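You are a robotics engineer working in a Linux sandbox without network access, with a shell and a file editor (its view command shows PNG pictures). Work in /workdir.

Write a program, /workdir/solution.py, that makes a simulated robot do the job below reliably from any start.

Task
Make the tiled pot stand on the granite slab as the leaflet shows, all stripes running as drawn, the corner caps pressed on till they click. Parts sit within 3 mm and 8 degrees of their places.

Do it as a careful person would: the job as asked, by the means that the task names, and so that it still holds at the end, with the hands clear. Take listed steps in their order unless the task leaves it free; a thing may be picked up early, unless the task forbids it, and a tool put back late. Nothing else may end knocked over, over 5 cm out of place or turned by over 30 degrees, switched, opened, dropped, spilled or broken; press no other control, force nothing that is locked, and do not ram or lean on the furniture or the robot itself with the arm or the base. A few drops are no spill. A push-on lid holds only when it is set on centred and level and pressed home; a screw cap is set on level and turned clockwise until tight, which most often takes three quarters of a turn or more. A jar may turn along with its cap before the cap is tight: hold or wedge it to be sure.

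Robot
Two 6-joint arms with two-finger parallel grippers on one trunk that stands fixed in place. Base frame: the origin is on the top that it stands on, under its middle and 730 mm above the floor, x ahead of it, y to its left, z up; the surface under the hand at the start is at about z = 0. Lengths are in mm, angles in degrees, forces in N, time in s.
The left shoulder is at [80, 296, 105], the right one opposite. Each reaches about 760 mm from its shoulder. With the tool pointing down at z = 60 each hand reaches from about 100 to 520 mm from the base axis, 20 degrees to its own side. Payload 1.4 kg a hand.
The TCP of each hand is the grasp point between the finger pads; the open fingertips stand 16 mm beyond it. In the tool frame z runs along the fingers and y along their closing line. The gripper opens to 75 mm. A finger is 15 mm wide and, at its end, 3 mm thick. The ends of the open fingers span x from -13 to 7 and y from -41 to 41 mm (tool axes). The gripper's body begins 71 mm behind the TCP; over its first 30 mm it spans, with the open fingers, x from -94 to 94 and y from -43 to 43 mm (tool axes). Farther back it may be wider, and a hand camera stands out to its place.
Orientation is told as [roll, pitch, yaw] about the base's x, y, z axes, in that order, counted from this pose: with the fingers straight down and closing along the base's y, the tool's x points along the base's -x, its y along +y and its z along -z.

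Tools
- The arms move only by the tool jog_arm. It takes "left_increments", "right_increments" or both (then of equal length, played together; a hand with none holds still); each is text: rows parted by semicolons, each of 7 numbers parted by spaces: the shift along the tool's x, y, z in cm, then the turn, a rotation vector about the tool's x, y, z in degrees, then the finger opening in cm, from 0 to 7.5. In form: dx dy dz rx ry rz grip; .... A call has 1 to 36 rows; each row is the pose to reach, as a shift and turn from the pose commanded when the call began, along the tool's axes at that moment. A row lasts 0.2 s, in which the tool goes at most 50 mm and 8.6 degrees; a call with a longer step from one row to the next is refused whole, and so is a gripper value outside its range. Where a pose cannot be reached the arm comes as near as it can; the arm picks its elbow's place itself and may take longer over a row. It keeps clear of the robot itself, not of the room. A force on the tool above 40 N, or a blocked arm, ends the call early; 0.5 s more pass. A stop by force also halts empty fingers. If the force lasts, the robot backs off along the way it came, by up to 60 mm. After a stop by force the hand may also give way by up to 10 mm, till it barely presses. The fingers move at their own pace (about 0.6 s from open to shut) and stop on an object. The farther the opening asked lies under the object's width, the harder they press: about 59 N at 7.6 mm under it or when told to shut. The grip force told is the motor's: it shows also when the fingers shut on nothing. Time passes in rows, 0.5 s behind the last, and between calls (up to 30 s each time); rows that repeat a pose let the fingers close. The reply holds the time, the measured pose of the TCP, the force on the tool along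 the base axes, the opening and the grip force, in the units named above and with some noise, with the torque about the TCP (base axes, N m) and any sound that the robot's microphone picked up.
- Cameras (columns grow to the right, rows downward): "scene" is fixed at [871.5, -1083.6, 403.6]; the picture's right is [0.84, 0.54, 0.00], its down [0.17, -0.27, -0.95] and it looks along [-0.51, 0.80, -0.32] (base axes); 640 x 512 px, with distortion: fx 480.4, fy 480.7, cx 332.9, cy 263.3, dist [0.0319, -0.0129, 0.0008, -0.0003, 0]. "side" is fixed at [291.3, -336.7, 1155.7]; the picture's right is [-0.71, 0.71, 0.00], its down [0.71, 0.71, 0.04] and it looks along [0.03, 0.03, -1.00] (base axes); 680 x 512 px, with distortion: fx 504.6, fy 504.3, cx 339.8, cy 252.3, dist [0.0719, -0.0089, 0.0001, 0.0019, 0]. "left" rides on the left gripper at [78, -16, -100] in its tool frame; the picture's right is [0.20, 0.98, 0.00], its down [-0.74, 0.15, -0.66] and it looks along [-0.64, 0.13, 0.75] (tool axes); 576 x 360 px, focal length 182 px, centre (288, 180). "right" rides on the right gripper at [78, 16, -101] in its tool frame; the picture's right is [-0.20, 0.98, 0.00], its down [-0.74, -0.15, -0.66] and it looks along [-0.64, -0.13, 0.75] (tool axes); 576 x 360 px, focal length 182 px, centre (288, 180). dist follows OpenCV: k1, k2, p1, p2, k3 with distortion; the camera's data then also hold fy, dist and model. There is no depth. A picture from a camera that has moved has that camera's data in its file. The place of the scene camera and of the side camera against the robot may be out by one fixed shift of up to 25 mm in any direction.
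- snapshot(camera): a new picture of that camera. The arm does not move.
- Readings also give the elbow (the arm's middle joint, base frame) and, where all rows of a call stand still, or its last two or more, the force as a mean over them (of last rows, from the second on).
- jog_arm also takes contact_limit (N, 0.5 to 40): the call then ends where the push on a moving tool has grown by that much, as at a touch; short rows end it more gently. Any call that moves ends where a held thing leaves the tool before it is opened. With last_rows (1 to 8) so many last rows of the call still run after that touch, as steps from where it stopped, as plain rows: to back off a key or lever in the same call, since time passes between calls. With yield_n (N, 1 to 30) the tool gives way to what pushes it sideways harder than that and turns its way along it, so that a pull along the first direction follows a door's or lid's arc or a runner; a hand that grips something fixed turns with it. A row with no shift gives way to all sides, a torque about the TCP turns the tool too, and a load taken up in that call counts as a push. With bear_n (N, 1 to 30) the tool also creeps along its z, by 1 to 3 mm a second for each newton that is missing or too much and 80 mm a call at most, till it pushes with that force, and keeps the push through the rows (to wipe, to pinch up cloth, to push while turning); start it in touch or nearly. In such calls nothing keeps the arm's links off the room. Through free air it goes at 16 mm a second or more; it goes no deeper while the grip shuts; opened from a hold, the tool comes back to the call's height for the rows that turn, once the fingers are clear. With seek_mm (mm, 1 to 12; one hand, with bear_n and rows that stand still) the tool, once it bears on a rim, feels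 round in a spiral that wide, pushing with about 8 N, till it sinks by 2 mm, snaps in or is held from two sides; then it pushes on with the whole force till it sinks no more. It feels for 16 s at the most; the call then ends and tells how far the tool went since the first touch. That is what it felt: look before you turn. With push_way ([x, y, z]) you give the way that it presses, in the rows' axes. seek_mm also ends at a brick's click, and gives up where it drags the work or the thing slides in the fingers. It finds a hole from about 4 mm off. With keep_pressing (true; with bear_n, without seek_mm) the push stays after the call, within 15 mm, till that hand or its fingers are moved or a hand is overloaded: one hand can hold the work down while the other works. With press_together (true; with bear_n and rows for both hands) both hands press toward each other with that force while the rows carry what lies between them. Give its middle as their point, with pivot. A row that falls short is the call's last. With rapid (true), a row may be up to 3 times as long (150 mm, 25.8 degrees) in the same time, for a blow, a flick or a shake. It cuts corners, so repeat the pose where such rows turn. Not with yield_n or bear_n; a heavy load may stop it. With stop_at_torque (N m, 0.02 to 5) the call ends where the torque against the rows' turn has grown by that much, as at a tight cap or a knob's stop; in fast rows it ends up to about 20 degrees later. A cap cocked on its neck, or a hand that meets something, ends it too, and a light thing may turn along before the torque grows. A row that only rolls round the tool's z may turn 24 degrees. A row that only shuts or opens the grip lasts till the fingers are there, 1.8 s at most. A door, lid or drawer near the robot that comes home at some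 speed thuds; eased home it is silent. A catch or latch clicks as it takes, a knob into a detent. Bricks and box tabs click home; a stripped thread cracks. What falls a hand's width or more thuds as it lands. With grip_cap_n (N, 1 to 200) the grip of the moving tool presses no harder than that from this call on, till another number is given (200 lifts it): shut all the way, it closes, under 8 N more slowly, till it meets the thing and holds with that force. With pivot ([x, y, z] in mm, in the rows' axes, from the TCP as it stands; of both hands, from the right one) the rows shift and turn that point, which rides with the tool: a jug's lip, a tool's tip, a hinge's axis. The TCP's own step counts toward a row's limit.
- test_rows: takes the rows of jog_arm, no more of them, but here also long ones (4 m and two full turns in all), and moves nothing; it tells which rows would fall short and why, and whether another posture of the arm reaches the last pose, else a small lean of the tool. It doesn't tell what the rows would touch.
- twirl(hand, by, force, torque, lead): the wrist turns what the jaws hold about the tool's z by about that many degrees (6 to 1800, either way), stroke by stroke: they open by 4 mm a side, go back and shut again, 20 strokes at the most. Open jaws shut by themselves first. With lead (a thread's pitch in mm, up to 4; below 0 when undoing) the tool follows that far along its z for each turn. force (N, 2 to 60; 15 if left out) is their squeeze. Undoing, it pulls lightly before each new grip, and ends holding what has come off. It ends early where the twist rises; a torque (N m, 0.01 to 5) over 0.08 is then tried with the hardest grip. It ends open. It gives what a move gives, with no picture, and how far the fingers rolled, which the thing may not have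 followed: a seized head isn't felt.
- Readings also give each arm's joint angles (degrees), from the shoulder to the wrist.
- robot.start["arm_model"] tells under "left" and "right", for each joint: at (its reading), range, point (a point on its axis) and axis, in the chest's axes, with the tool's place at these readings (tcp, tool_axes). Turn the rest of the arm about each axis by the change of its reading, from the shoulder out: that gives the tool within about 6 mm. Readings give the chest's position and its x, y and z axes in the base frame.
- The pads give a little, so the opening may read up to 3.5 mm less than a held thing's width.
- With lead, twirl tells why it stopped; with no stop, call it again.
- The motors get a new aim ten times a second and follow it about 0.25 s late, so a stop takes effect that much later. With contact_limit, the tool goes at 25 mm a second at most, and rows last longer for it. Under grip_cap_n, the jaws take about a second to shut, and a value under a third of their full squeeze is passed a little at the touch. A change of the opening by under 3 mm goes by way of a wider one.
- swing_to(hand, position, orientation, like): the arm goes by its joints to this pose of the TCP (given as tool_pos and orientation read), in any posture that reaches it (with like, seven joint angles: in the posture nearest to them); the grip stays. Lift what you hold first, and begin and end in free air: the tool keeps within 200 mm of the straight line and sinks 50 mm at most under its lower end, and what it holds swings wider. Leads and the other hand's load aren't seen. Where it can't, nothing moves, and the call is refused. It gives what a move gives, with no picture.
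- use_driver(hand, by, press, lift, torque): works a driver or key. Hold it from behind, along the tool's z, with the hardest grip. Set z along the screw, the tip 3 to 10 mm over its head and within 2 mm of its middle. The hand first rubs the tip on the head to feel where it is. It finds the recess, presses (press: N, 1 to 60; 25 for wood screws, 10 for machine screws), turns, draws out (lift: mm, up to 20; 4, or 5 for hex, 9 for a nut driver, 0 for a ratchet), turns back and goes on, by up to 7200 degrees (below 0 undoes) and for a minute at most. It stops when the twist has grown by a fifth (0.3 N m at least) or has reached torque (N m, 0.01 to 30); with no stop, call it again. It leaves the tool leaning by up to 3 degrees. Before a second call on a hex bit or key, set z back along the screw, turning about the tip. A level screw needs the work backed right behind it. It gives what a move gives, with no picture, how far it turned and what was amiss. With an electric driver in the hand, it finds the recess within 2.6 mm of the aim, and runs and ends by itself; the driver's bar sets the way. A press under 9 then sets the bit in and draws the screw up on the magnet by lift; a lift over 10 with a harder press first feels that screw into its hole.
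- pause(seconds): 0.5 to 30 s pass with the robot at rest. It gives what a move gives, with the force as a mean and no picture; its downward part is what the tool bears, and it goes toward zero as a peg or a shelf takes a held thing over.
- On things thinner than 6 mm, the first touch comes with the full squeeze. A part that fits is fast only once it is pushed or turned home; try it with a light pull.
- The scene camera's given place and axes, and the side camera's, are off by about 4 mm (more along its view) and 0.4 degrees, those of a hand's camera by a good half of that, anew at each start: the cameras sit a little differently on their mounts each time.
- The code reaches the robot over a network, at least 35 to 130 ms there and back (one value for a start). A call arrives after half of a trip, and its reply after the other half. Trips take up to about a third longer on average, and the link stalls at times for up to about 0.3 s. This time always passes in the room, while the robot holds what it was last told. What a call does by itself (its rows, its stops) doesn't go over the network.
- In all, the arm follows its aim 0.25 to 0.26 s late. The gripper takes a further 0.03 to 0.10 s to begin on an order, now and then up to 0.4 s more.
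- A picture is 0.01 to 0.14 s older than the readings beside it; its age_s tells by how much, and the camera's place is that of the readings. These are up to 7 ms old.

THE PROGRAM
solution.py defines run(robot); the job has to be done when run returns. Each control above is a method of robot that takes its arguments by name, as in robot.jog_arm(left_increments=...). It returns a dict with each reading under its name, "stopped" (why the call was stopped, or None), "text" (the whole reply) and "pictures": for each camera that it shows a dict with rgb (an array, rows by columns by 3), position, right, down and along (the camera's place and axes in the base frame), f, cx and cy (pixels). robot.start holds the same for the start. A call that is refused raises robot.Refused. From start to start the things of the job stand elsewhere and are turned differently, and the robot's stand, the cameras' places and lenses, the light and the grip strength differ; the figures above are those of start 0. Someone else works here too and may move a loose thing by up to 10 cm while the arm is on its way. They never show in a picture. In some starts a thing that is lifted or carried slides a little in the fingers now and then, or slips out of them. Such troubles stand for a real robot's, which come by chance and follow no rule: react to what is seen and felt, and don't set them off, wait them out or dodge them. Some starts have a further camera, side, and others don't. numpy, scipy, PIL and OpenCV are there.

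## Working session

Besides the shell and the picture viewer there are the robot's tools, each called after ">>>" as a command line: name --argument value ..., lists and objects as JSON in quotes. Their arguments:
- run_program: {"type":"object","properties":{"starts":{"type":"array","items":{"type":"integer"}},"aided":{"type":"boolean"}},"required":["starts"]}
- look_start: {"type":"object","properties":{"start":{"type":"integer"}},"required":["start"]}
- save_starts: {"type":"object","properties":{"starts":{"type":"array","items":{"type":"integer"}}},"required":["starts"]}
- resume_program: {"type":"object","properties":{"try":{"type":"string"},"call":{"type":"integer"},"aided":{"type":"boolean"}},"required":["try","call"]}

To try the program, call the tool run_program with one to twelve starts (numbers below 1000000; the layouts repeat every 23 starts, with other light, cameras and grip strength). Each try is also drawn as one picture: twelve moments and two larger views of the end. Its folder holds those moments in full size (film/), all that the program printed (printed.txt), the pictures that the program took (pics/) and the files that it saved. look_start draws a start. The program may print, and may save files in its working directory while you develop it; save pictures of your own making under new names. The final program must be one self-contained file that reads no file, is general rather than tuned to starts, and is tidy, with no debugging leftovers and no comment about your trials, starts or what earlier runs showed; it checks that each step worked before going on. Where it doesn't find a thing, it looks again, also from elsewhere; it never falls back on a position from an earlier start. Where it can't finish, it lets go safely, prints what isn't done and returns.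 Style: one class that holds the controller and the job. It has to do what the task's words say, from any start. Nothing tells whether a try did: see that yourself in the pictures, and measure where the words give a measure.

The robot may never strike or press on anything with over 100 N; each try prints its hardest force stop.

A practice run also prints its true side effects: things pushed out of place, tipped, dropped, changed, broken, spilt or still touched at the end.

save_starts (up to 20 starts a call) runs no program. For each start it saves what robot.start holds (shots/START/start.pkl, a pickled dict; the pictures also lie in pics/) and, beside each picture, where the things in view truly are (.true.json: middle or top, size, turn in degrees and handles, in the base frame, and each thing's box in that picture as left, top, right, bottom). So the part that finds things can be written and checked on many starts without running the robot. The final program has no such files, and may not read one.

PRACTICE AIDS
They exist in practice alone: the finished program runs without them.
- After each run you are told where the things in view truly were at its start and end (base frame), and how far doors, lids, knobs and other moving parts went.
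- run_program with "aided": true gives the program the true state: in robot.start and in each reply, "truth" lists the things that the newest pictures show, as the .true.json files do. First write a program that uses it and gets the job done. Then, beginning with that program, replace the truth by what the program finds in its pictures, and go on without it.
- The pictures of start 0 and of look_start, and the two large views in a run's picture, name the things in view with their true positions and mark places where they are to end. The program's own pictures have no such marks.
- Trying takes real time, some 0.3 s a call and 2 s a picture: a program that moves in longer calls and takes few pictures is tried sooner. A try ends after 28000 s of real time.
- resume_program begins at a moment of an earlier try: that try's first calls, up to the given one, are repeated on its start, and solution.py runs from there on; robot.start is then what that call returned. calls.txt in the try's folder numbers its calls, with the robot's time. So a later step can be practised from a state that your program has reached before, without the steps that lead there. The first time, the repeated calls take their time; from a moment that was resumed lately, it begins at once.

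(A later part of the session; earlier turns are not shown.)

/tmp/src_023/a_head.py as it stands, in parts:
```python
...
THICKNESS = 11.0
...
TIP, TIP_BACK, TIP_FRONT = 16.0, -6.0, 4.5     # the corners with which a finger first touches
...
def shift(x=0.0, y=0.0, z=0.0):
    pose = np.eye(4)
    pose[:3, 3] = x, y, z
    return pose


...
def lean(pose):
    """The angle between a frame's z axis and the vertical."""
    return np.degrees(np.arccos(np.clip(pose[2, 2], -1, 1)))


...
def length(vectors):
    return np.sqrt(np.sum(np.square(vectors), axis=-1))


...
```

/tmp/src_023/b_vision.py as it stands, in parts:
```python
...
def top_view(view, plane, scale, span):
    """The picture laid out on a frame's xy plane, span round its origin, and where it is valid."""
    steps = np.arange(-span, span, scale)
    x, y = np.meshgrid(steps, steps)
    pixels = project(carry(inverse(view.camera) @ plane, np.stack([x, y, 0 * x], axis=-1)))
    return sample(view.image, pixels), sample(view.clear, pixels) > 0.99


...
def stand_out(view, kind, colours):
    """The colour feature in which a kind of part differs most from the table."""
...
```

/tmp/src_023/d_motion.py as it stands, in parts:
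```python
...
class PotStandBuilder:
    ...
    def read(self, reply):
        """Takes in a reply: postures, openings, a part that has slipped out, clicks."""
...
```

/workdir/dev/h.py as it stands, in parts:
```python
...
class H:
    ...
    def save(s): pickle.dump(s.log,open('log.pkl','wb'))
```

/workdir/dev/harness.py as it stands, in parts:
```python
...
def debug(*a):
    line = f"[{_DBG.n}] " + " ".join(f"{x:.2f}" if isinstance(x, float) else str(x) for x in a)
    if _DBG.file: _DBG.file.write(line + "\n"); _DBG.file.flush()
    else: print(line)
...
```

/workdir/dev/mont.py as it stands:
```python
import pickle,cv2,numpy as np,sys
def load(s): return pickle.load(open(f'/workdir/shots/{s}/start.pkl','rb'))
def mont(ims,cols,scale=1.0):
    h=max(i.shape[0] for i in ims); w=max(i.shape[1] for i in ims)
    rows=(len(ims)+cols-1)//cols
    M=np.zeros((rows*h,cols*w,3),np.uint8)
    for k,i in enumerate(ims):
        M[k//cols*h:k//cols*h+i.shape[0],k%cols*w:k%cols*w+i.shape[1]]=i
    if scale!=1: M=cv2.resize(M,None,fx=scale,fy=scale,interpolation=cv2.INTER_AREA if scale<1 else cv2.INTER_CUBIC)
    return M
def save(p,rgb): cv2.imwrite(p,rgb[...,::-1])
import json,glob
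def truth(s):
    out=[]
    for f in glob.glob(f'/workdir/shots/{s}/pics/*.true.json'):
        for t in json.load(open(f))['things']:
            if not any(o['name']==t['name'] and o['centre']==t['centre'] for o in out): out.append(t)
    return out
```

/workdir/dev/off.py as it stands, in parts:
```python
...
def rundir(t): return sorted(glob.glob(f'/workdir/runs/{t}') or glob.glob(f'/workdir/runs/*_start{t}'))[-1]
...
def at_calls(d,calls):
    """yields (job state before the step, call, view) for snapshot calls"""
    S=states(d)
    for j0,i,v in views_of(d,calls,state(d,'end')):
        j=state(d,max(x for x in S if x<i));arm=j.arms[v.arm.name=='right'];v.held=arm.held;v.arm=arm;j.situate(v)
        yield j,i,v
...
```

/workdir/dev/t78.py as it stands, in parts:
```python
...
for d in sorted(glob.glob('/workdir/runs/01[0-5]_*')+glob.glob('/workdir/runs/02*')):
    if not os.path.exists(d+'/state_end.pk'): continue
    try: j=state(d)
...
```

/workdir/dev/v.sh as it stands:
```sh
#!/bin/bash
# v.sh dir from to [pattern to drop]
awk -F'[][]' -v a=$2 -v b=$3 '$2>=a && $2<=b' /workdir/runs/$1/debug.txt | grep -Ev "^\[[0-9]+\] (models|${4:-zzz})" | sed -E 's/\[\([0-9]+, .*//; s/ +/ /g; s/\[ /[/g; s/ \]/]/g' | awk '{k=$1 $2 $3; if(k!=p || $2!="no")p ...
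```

View /workdir/dev/a.png

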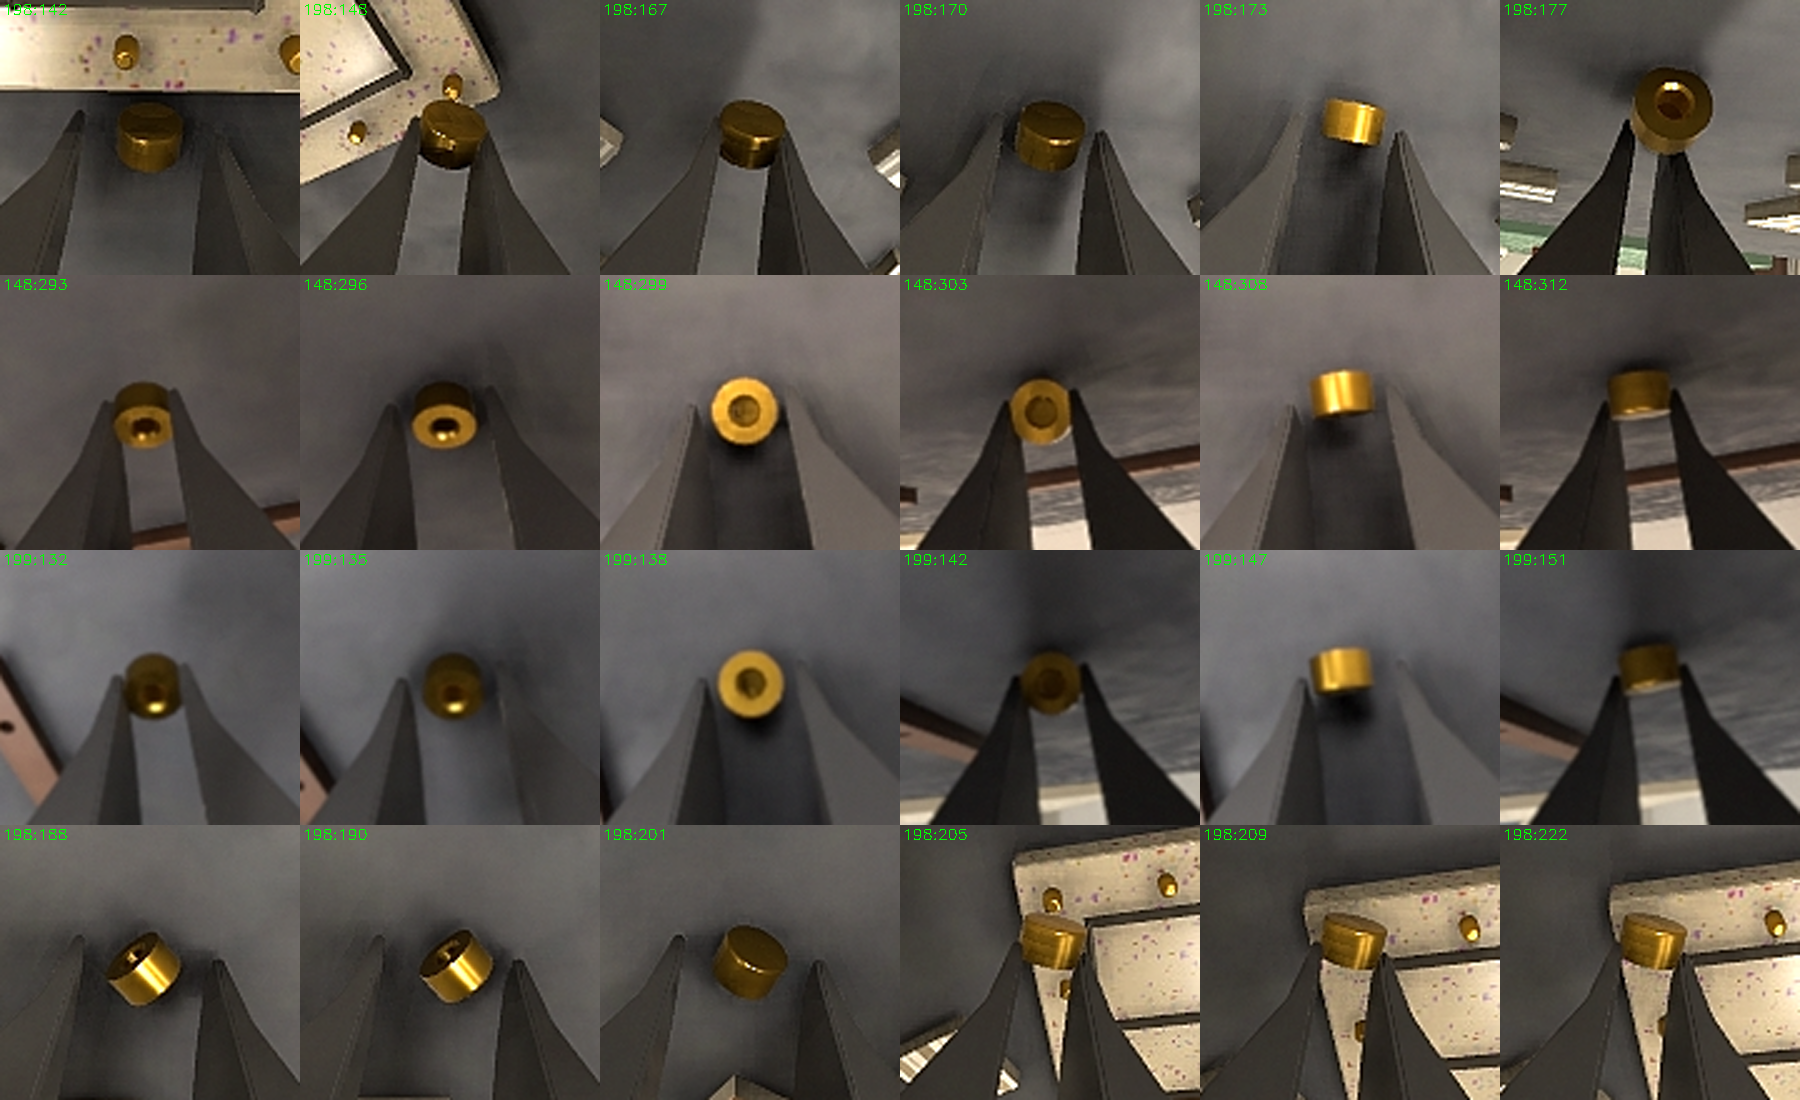

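```bash
cd /workdir/dev; ./v.sh 023_start148 573 720 'descend|fingers|slab \[|judge free|JUDGE|held|search cream' | cut -c1-130 | tail -32; echo; ./v.sh 023_start152 410 470 'descend|fingers|slab \[|judge free|held|MISS' | cut -c1-130|head -30;echo;  ./v.sh 023_start160 331 400 'descend|fingers|slab \[|judge free|held|MISS' | cut -c1-130 | head -40; echo;  ./v.sh 023_start199 454 480 'descend|fingers|slab \[|judge free|held|MISS' | cut -c1-130 | head -20; python3 - <<'E'
from off import *
ims=[]
for s in (148,152,160,199):
    f=sorted(glob.glob(f'/workdir/runs/023_start{s}/film.png'))[0]
    im=cv2.imread(f)[600:,:640,::-1];ims.append(cv2.resize(im,None,fx=1.4,fy=1.4))
save('a.png',mont(ims,2))
E
```

```text
[624] part cream [0.93 -0.51 -0.56 0.02 0.02 -0.32] z 0.95 1.00 0.93
[624] pick miss [0.22 0.75 0.54] [-0.6 0.8 0.4]
[625] closed 47.00
[628] MISS cream 6 [4.85 -1.19 33.11 -0.66 -0.36 -0.22] [0.7 -0.2 -0.5]
[628] let in 4.94 26.99
[630] MISS cream 2 [3.01 1.25 5.61 0.28 -0.47 0.18] [0.5 0.9 -0.1]
[630] let in 3.09 -0.58
[632] MISS cream 2 [2.37 0.13 7.83 -0. -0.18 0.27] [-0.3 0.7 0.7]
[632] let in 2.48 1.75
[634] MISS cream 2 [-0.39 0.22 6.62 0.02 -0.17 -0.04] [0. 0.4 1.4]
[634] let in 0.41 0.53
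[636] MISS cream 2 [-0.16 -0.5 9.49 0.01 0.06 0.07] [1.2 0.1 0.5]
[636] let in 0.53 3.37
[637] opened 56.10 [0.6 -0.04 -0.21]
[648] near []
[648] glimpse cream [483.8 752.07] None
[684] search slab cream 1
[686] search slab cream 1
[688] search slab cream 1
[690] slab sought (array([0.77, -1.1 , 0.98, -0.11, -0.02, -0.47]), np.int64(1205), np.float64(0.8594864479315264), 
[690] search slab cream 1
[692] search slab cream 2
[692] choose cream left [297.97 162.04] tilt 12.00 -95.29
[694] part cream [-4.84 -0.45 2.97 -4.92 -11.59 -1.22] z 20.77 0.92 0.76
[696] part cream [-2.01 0.23 -1.45 0.77 -0.4 -0.22] z 20.77 0.78 0.63
[696] choose cream left [298.22 162.45] tilt 12.00 -95.48
[699] part cream [-4.12 -0.23 1.81 -1.43 -10.15 -1.07] z 20.78 0.92 0.76
[701] part cream [-2.16 -0.07 -1.15 0.31 -0.09 -0.45] z 21.13 0.78 0.61
[701] choose cream left [298.29 162.63] tilt 12.00 -95.49
[704] part cream [0.02 0.21 1. -0.21 0.34 0.26] z 17.22 1.00 0.96
[706] part cream [12.24 -0.88 -12.5 -0.81 -46.52 1.76] z -0.26 0.47 0.33
[706] near []

[410] INJECT cream 0 [-48.91 61.45 48.25]
[412] LOST cream 40.20 [273.2 201.2 70.3]
[418] JUDGE cream [-1.8 0.64 -4.19 -2.86 6.44 -3.77] 0.34 -0.35 False
[418] search slab cream 6
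[418] choose cream left [254.73 191.96] tilt 0.00 -95.70
[420] part cream [-2.04 -1.12 1.75 2.67 0.37 -0.59] z 30.70 0.24 0.01
[420] choose cream left [251.83 199.29] tilt 0.00 -96.25
[422] part cream [11.98 2.27 13.93 2.24 -9.05 4.17] z 37.84 0.34 0.15
[422] choose cream left [282.52 256.58] tilt 12.00 -96.32
[424] part cream [0.85 -1.12 2.48 -2.15 5.49 3.12] z 17.15 1.00 0.95
[426] part cream [-14.3 0.52 -12.31 1.06 46.56 2.83] z -1.70 0.38 0.32
[426] near []
[426] choose cream left [452.01 478.21] tilt 12.00 3.39
[426] shove cream left [452.01 478.21] [-33.88 17.21 0.] 0.00 [13. -35.71 2.5]
[430] part cream [-0.4 -1.98 -1.32 -0.43 0.09 -0.09] z -0.65 0.90 0.97
[433] pressed [3.3 -0.4 1.1] [20.16 -21.83 1.44] [-25.8 14.74 -1.44] [-33.88 17.21 0.]
[437] part cream [3.27 -4.69 -0.42 -0.42 -0.04 3.19] z -0.42 0.98 0.98
[437] choose cream left [434.6 487.52] tilt 0.00 3.32
[440] part cream [1.35 1.14 1.15 0.47 -0.07 0.12] z 0.72 1.00 0.98
[442] part cream [-1.08 -2.25 -0.34 -0.05 0.02 -0.4] z 0.38 1.00 0.97
[442] pick miss [-0.04 3.04 2.67] [0. 0.9 1.]
[444] part cream [0.13 0.3 0.12 0.01 -0.04 0.07] z 0.50 1.00 0.97
[444] pick miss [-0.2 -1.66 -1.21] [-0.6 0.4 0.8]
[445] closed 47.00
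[449] let in 0.59 21.30
[451] let in 0.83 0.49
[453] let in 0.48 2.28
[454] opened 55.90 [0.08 1.18 0.42]
[456] JUDGE cream [-0.16 -0.09 0.64 -0.39 -0.07 -0.04] 1.00 0.97 True
[456] choose cream left [184.18 334.63] tilt 12.00 3.56

[331] INJECT grey 3 [96.32 55.3 49.13]
[334] LOST grey 40.10 [386.4 -115.7 71.4]
[344] JUDGE grey [0.3 -0.78 -3.97 -7.9 1.54 -0.02] 0.45 -0.11 False
[344] search slab grey 4
[346] JUDGE grey [3.25 -0.2 -1.21 3. -0.47 -0.14] 0.55 -0.13 False
[346] search slab grey 4
[348] slab sought (array([0.3 , 0.29, -0.48, -0.18, 0.53, -0.2]), np.int64(907), np.float64(0.8935960591133005), 
[348] JUDGE grey [0.05 0.4 -3.42 0.78 0.59 -0.09] 0.47 -0.08 False
[348] search slab grey 4
[350] JUDGE grey [-0.44 0.7 -1.67 4.64 1.23 0.74] 0.52 -0.09 False
[350] search slab grey 5
[350] choose grey right [271.82 -155.78] tilt 0.00 -95.24
[352] part grey [1.35 1.74 -5.04 1.84 4.8 2.48] z 15.35 0.72 0.75
[354] part grey [0.02 -1.39 1.13 -0.11 -5.7 -1.87] z 16.48 0.69 0.70
[354] pick miss [2.42 1.67 -0.41] [0.5 -0.2 2.3]
[355] closed 40.20
[356] choose grey right [272.04 -157.09] tilt 12.00 -94.97
[359] part grey [0.29 1.55 -1.14 0.96 1.14 1.57] z 15.31 0.68 0.70
[361] search grey right 27.48 4
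[366] search grey left 3.05 4
[368] search grey left 2.88 4
[370] search grey left 2.17 4
[375] search grey right 1.49 4
[378] search grey right 1.44 4
[381] search grey right 1.36 4
[385] search grey right 0.76 4
[389] search grey left 0.53 4
[391] search grey left 0.54 4
[393] search grey left 0.42 4
[397] search grey right 0.31 4
[400] search grey right 0.27 4

[454] INJECT cream 0 [75.8 44.56 48.7]
[456] LOST cream 40.20 [289.9 35.9 72.9]
[465] JUDGE cream [-0.6 -2.43 0.15 -5.06 1.66 -0.11] 0.35 0.03 False
[465] search slab cream 4
[468] JUDGE cream [0.04 -1.21 -1.82 0.24 1.02 -0.14] 0.34 0.05 False
[468] search slab cream 4
[470] JUDGE cream [-3.83 2.03 5.3 -9.69 5.12 -3.1] 0.37 0.07 False
[470] search slab cream 4
[472] JUDGE cream [-1.51 -1.2 -3.9 -7.36 -0.85 -1.9] 0.40 -0.01 False
[472] search slab cream 4
[474] JUDGE cream [-0.21 -2.15 -3.25 -1.48 -1.39 -2.16] 0.39 0.04 False
[474] search slab cream 6
[474] choose cream right [277.25 -130.14] tilt 0.00 -96.72
[476] part cream [0.73 -1.8 -2.27 4.93 -0.37 0.31] z 19.14 0.33 0.59
[476] choose cream right [277. -119.79] tilt 12.00 -95.66
[478] part cream [-1.42 -3.95 3.21 1.67 -1.42 -2.46] z 8.19 0.21 0.49
[478] choose cream right [325.68 -114.6] tilt 12.00 -96.25
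[480] part cream [3.47 -1.55 0.95 1.6 -0.73 -0.77] z 21.38 0.46 0.70
```

View /workdir/dev/a.png

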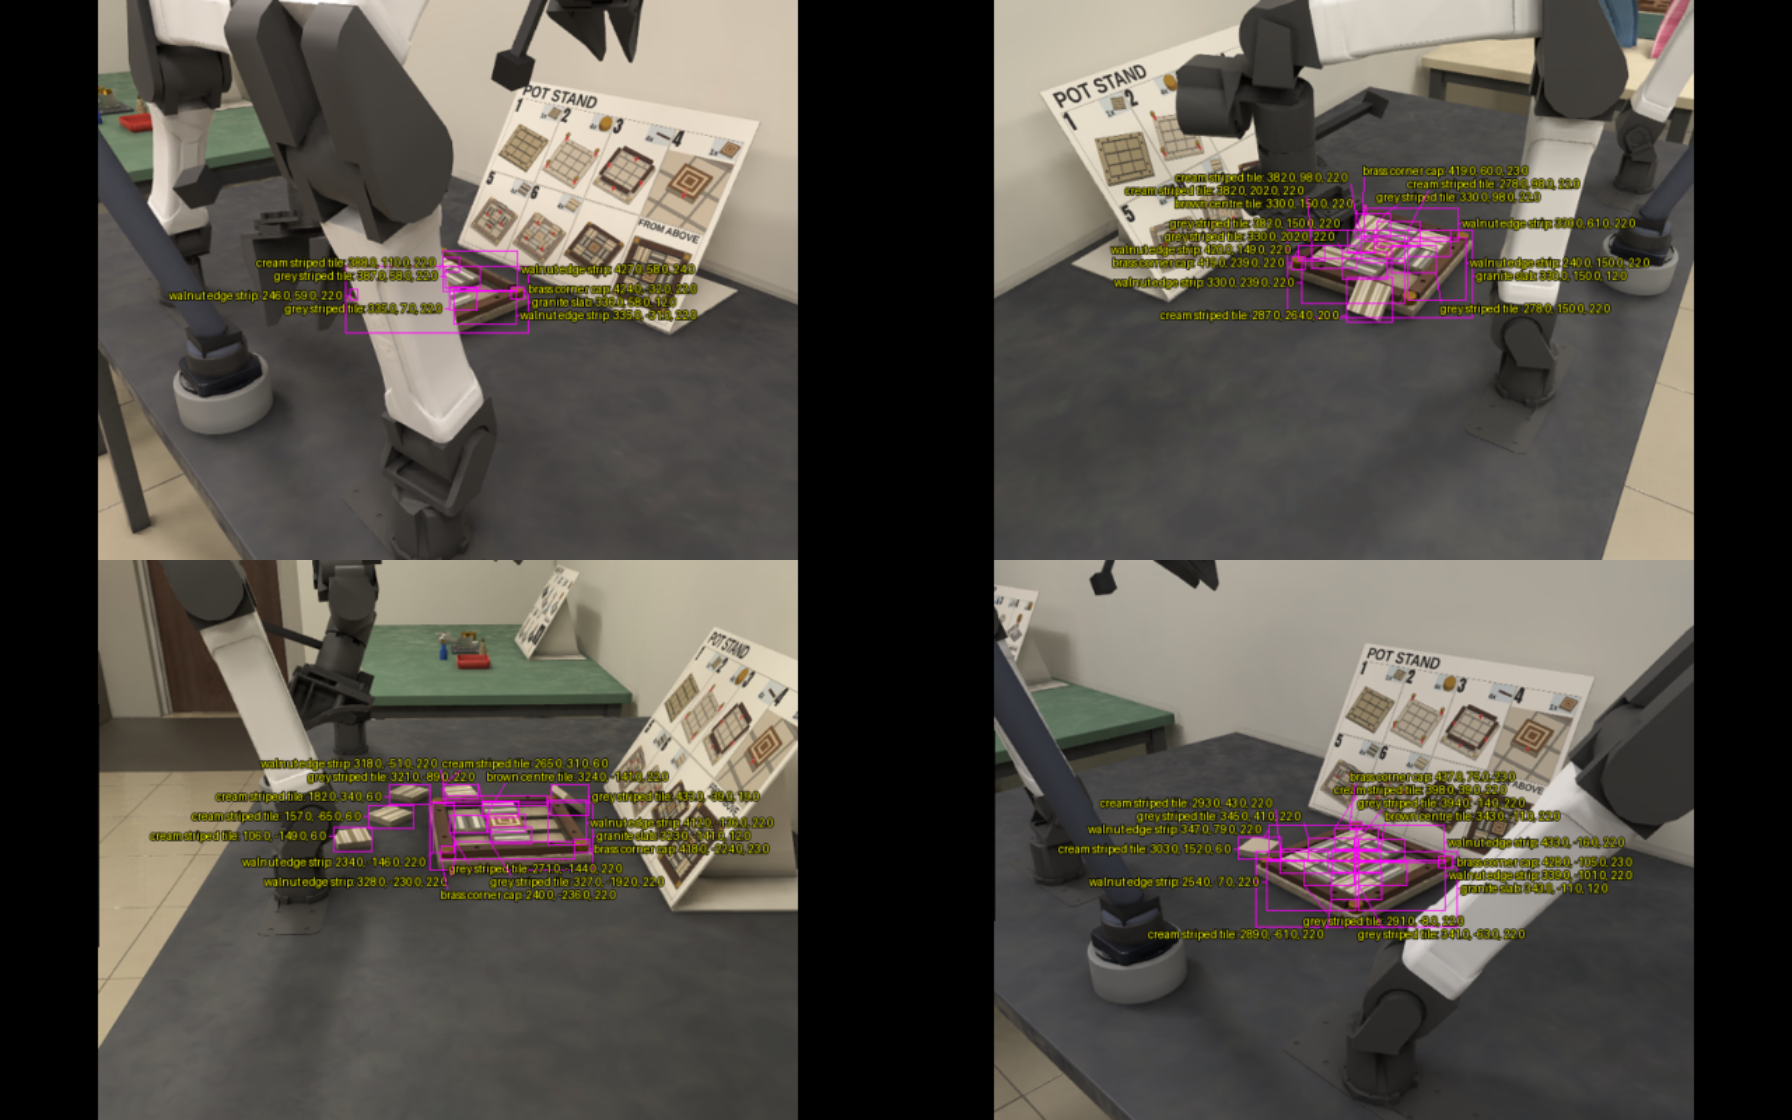

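```bash
cd /workdir/dev; ./v.sh 023_start194 140 182 'descend|fingers|slab \[|part|pick|closed' | cut -c1-150; echo; ./v.sh 023_start148 353 430 'descend|fingers|slab \[|part|pick|closed|held' | cut -c1-150; grep -n "strip" ../runs/022_start171/debug.txt | grep JUDGE | tail -6; cat t91.py
```

```text
[140] JUDGE cap [0.18 -0.85 -0.17 -0.17 -0.17 0.] 1.00 1.00 True
[140] choose strip right [343.24 -288.35] tilt 0.00 4.16
[150] held [-0. -0. 0. -0. 0. -0.] 0.00 [-0. -0. 0. -0. 0. -0.] 0.00 0.99
[150] MISS strip 6 [3.46 -1.56 30.25 0.71 -0.47 -0.08] [-1.4 -2.7 -1.1]
[152] held [0.36 -0.25 -0.72 -0. 0.01 -0.22] 0.93 [1.63 0.39 -3.78 -0.02 1.52 0.08] 1.00 0.96
[152] MISS strip 2 [-0.6 -1.07 14.38 -0.02 0.36 0.33] [0.2 -1.1 0.8]
[154] held [0.53 -0.29 -0.92 0.01 -0.06 -0.16] 1.00 [1.2 0.09 -2.8 -0.03 1.02 0.03] 1.00 0.94
[154] MISS strip 2 [-0.31 -0.5 2.32 0.04 -0. 0.21] [1.1 0.2 2.8]
[155] opened 26.10 [-1.04 -3.84 1.23]
[157] JUDGE strip [-0.38 -1.09 0.35 -0.02 -0.13 -0.23] 0.76 0.81 True
[157] choose strip right [389.47 -137.91] tilt 12.00 3.55
[165] held [0.69 -0.14 0.15 -0.01 0.36 0.04] 0.97 [0.82 -0.1 -0.16 -0.06 0.58 0.11] 0.95 0.63
[165] MISS strip 6 [3.95 3.28 32.65 0.64 -0.52 -0.53] [-0.6 0.1 -0.1]
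[167] held [0.7 -0.15 -0.1 0. 0.31 -0.03] 0.95 [1.09 0.04 -1.08 -0.04 0.81 0.08] 0.95 0.75
[167] MISS strip 2 [0.09 -0.27 12.65 0.06 0.03 0.28] [0.2 -0.3 0.6]
[169] held [0.63 -0.16 -0.14 0.01 0.42 -0.08] 0.97 [1.18 0.11 -1.53 -0.01 1.2 0.15] 0.98 0.68
[169] MISS strip 2 [-0.09 2.44 7.43 0.28 0.35 -0.03] [0.1 0.5 8.]
[171] held [0.52 -0.19 0.02 -0.01 0.47 -0.15] 0.93 [1.18 0.12 -1.56 -0.03 1.29 0.08] 0.92 0.89
[171] MISS strip 2 [-1.29 0.63 11.97 -0.06 -0.05 0.24] [0.1 -0.5 0.2]
[173] held [0.51 -0.34 -0.03 0.01 0.29 0.11] 0.89 [0.93 -0.15 -1.06 -0. 0.93 0.26] 0.89 0.65
[173] MISS strip 2 [-0.11 0.53 1.7 -0.15 0.04 -0.13] [0. -0.1 6.]
[174] opened 26.00 [-0.22 -0.57 0.55]
[176] JUDGE strip [0.55 0.02 0.24 0.01 0.04 -0.08] 0.89 0.38 True
[176] choose strip right [201.57 -367.13] tilt 12.00 4.57
[182] INJECT strip 2 [-16.53 -140.72 93.13]

[353] choose strip right [386.57 -139.02] tilt 12.00 3.66
[364] MISS strip 6 [0.06 2.24 33.69 0.72 0.07 -0.32] [0. -0.1 -0.4]
[366] MISS strip 2 [0.43 -0. 12.44 0.22 -0.15 0.16] [-0.2 -0.5 0.7]
[368] MISS strip 2 [0.45 -0.59 2.26 0.29 0.09 0.04] [0.1 0.5 7.5]
[369] opened 26.00 [-2.33 -0.58 0.98]
[371] JUDGE strip [0.29 -0.72 0.43 -0. 0.32 0.16] 0.92 0.76 True
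[371] choose strip right [199.89 -365.38] tilt 12.00 4.63
[380] MISS strip 6 [1.88 0.15 36.22 0.63 -0.39 0.59] [-0.9 -1.9 -0.4]
[383] MISS strip 2 [0.1 -0.48 10.52 -0.18 0.44 -0.44] [0.9 1.6 0.1]
[386] slab sought (array([-0.05, -0.02, -0.14, -0.01, 0. , 0.]), np.int64(310), np.float64(0.8882521489971347), 
[386] MISS strip 2 [-0.24 -0.55 3.5 0.07 -0.75 0.4] [0.1 3.2 2.]
[388] opened 26.10 [0.6 -0.08 -0.27]
[391] JUDGE strip [-0.74 0.72 -0.05 0.02 0.03 0.12] 0.76 0.97 True
[391] choose strip right [347.05 -90.7] tilt 22.00 4.78
[402] MISS strip 6 [4.88 4.76 36.22 1.24 -0.07 -0.97] [-2. -0.8 -0.3]
[405] MISS strip 2 [0.34 -0.98 14.2 0.09 -0.08 0.23] [1.9 0.7 1.5]
[408] MISS strip 2 [-0.19 0.61 4.52 0.44 0.28 0.05] [1.5 0.2 5.5]
[410] opened 25.90 [4.3 0.18 1.21]
[413] slab sought (array([0.07, -0.58, -0.02, -0.09, 0.18, 0.01]), np.int64(400), np.float64(0.8421052631578947), 
[413] JUDGE strip [-0.91 2.85 0.04 -0.02 -0.09 -0.11] 0.57 0.00 True
[413] choose strip right [39.7 -184.28] tilt 0.00 5.90
[422] MISS strip 6 [-0.27 -2.34 33.9 -0.33 0.93 0.82] [-1.3 0. -0.7]
[425] MISS strip 2 [0.64 3.79 12.47 -0.08 -0.11 -0.07] [0.1 0.1 -0.1]
[428] MISS strip 2 [-0.31 0.32 2.91 -0.08 -0.08 -0.08] [2.3 0.7 6.9]
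[429] opened 25.90 [0.58 -0.71 1.28]
243:[270] JUDGE strip [ 0.46  0.36 -0.25 -0.01 -0.06  0.04] 0.91 0.63 True
484:[477] JUDGE strip [-0.27  0.12  0.3   0.03 -0.34 -0.13] 0.94 0.57 True
485:[477] JUDGE strip [-0.06 -0.04  0.27  0.02 -0.2  -0.35] 0.83 0.56 True
486:[477] JUDGE strip [-2.11  1.42  0.1  -0.21  0.13  0.03] 0.81 0.53 False
488:[477] JUDGE strip [ 0.26 -0.09  0.32 -0.03 -0.01  0.04] 0.95 0.61 True
499:[479] JUDGE strip [ 0.23 -0.08  0.03  0.02  0.02  0.05] 0.86 0.50 True
from off import *
import off
ims=[]
def go(run,calls,true=None):
    d=rundir(run); S=[]
    off.debug=lambda *a:0
    for j,i,v in at_calls(d,calls):
        if j.sight_slab(v,j.slab,6): S.append(v)
    off.debug=print
    t=time.time(); r=find_rod(S,j.placed); print(run,len(S),round(time.time()-t,1),true and to_vector(inverse(j.slab)@flat(*true)))
    for v in S[:0]:
        e=spare_brown(v,j.placed); im=np.dstack([np.uint8(127+127*e)]*3).copy()
        if r is not None: dots(im,project(carry(inverse(v.camera)@slab@r,np.array([(x,0,5.5) for x in range(-78,79,2)]))),(255,0,0))
        ims.append(im[:260,60:516])
def calls(run,a,b,pat='search slab'):
    return [int(m) for m in re.findall(r'\[(\d+)\] '+pat,open(rundir(run)+'/debug.txt').read()) if a<=int(m)<=b][:5]
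go('022_start176',calls('022_start176',260,280),(321,-104,-174,36))
go('022_start183',calls('022_start183',603,700),(288,-71,-161,33))
go('022_start160',[201,205,212,263])
go('022_start145',[360,362,364,366,368])
```

```bash
cd /workdir/dev; cat sub.py; python3 - <<'E'
import re,glob,numpy as np
n=f=0
for p in glob.glob('/workdir/runs/02[01]_*/debug.txt'):
    L=open(p).read().split('\n')
    for i,l in enumerate(L):
        if 'JUDGE strip' in l and any('opened' in x for x in L[i-4:i]):
            v=[float(x) for x in re.findall(r'-?\d+\.\d*',l.split('strip')[1])]
            ok=v[6]>.7 and v[7]>.4 and np.hypot(v[0],v[1])<2.5
            n+=1;f+=not ok
print(n,f)
E
grep -n "def pitting" -A8 src/b_vision.py | head -12; cat t92.py | head -30
```

```text
def sub(p,*pairs):
    p='/workdir/dev/src/'+p;s=open(p).read()
    for a,b in pairs:
        assert s.count(a)==1,(p,a,s.count(a))
        s=s.replace(a,b)
    open(p,'w').write(s)
def cut(p,start,end,new):
    p='/workdir/dev/src/'+p;s=open(p).read();assert s.count(start)==1,(start,s.count(start))
    i=s.index(start);k=len(s) if end is None else s.index(end,i+1);open(p,'w').write(s[:i]+new+s[k:])
118 14
426:def pitting(view, pose):
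427-    """How uneven the top of a cap at this pose looks: little, unless its socket is uppermost."""
428-    x, y = (axis.ravel() for axis in turned_grid(6, 0.75, 0))
429-    top = np.c_[x, y, 0 * x + THICKNESS][np.hypot(x, y) < 5.6]
430-    colours = sample(view.image, project(carry(inverse(view.camera) @ pose, top)))
431-    shade, shading = np.log(colours[:, :2].mean(axis=1) + 10), np.linalg.qr(top)[0]
432-    return np.std(shade - shading @ (shade @ shading))
433-
434-
from off import *
import off; off.debug=lambda *a:0
from multiprocessing import Pool
def rough(view,pose):
    x,y=(a.ravel() for a in turned_grid(6,0.75,0)); keep=np.hypot(x,y)<5.6; x,y=x[keep],y[keep]
    px=project(carry(inverse(view.camera)@pose,np.c_[x,y,0*x+THICKNESS]))
    shade=np.log(sample(view.image,px)[:,:2].mean(1)+10)
    A=np.c_[x,y,np.ones(len(x))]; r=shade-A@np.linalg.lstsq(A,shade,rcond=None)[0]
    return r.std(), (sample(view.clear,px)>0.99).mean(), px.mean(0)
def one(d):
    out=[]; txt=open(d+'/debug.txt').read()
    calls=[int(m) for m in re.findall(r'\[(\d+)\] MISS cap 6',txt)][:7]
    if not calls: return []
    for j,i,v in at_calls(d,calls):
        arm=v.arm
        if arm.held is None: continue
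        P=v.tool@j.sight_held(v); r,c,u=rough(v,P); x,y=np.int32(u)
        out.append((round(float(r),3),d[-12:],i,round(float(c),2),v.image[y-20:y+20,x-20:x+20]))
    return out
R=sorted(sum(Pool(2).map(one,sorted(glob.glob('/workdir/runs/02[012]_*'))),[]),key=lambda r:-r[0])
print(len(R)); print([r[:4] for r in R[:22]])
ims=[]
for r in R[:30]:
    im=cv2.resize(r[4],None,fx=3,fy=3,interpolation=cv2.INTER_CUBIC); cv2.putText(im,f'{r[0]}',(2,14),0,.5,(0,255,0)); ims.append(im)
save('a.png',mont(ims,10))
```

```bash
cd /workdir/dev; cat > t96.py <<'E'
from off import *
import off; off.debug=lambda *a:0
from multiprocessing import Pool
def cap_from_above(view, place):
    scale, span = 0.5, 22
    plane = shift(*place[:2, 3], THICKNESS - 1)
    top = top_view(view, plane, scale, span)[0]
    brass = np.uint8(stand_out(view, "cap", top) > 0.2)
    brass = cv2.morphologyEx(brass, cv2.MORPH_OPEN, np.ones((5, 5), np.uint8))
    if brass.sum() * scale ** 2 < 80: return None
    middle, sides, _ = cv2.minAreaRect(cv2.findNonZero(brass))
    radius = scale * length(np.moveaxis(np.mgrid[:len(top), :len(top)][::-1], 0, -1) - middle)
    shade = np.log(top[..., :2].mean(axis=2) + 10)
    socket = np.median(shade[np.abs(radius - 6.5) < 1]) - np.median(shade[np.abs(radius - 3.2) < 1])
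    return np.multiply(middle,scale)-span, np.multiply(sides,scale), socket, top
def one(a):
    d,calls=a; out=[]
    for j,i,v in at_calls(d,calls):
        r=cap_from_above(v, v.tool@shift(z=TIP-2))
        if r: out.append((d[-8:],i,round(180-lean(v.tool)),)+r)
    return out
jobs=[(rundir('023_start148'),[299,308]),(rundir('023_start199'),[138,147]),(rundir('023_start198'),[173])]
for d in sorted(glob.glob('/workdir/runs/0[12][0-9]_*'))[-70:]:
    if not os.path.exists(d+'/state_end.pk'): continue
    T=open(d+'/debug.txt').read()
    c=[int(m[1]) for m in re.findall(r'choose cap .* tilt (33|24)\.00.*\n(?:.*\n){0,6}?\[(\d+)\] pick miss',T)]
    if c: jobs.append((d,c))
def safe(a):
    try: return one(a)
    except Exception as e: return []
R=sum(Pool(2).map(safe,jobs),[]);ims=[]
for r in R[:40]:
    print(r[:3],r[3],r[4],round(float(r[5]),2)); im=cv2.resize(np.uint8(r[6]),None,fx=2,fy=2);cv2.putText(im,f'{r[5]:.2f}',(2,14),0,.5,(0,255,0));ims.append(im)
save('a.png',mont(ims,10))
E
python3 t96.py
```

```text
('start148', 299, 38) [0.5 0. ] [20. 20.] 0.59
('start148', 308, 38) [-4.41  3.12] [17.91 13.37] -0.58
('start199', 138, 38) [-0.5  -0.25] [20.5 20. ] 0.68
('start199', 147, 38) [-5.16  3.19] [17.68 13.5 ] -0.28
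('start198', 173, 38) [-1.75 -5.75] [12.5 17.5] -0.47
('start151', 100, 24) [ 3.59 -1.23] [17.39 19.43] -0.12
('start174', 100, 24) [ 3.46 -2.1 ] [18.04 20.87] -0.13
```

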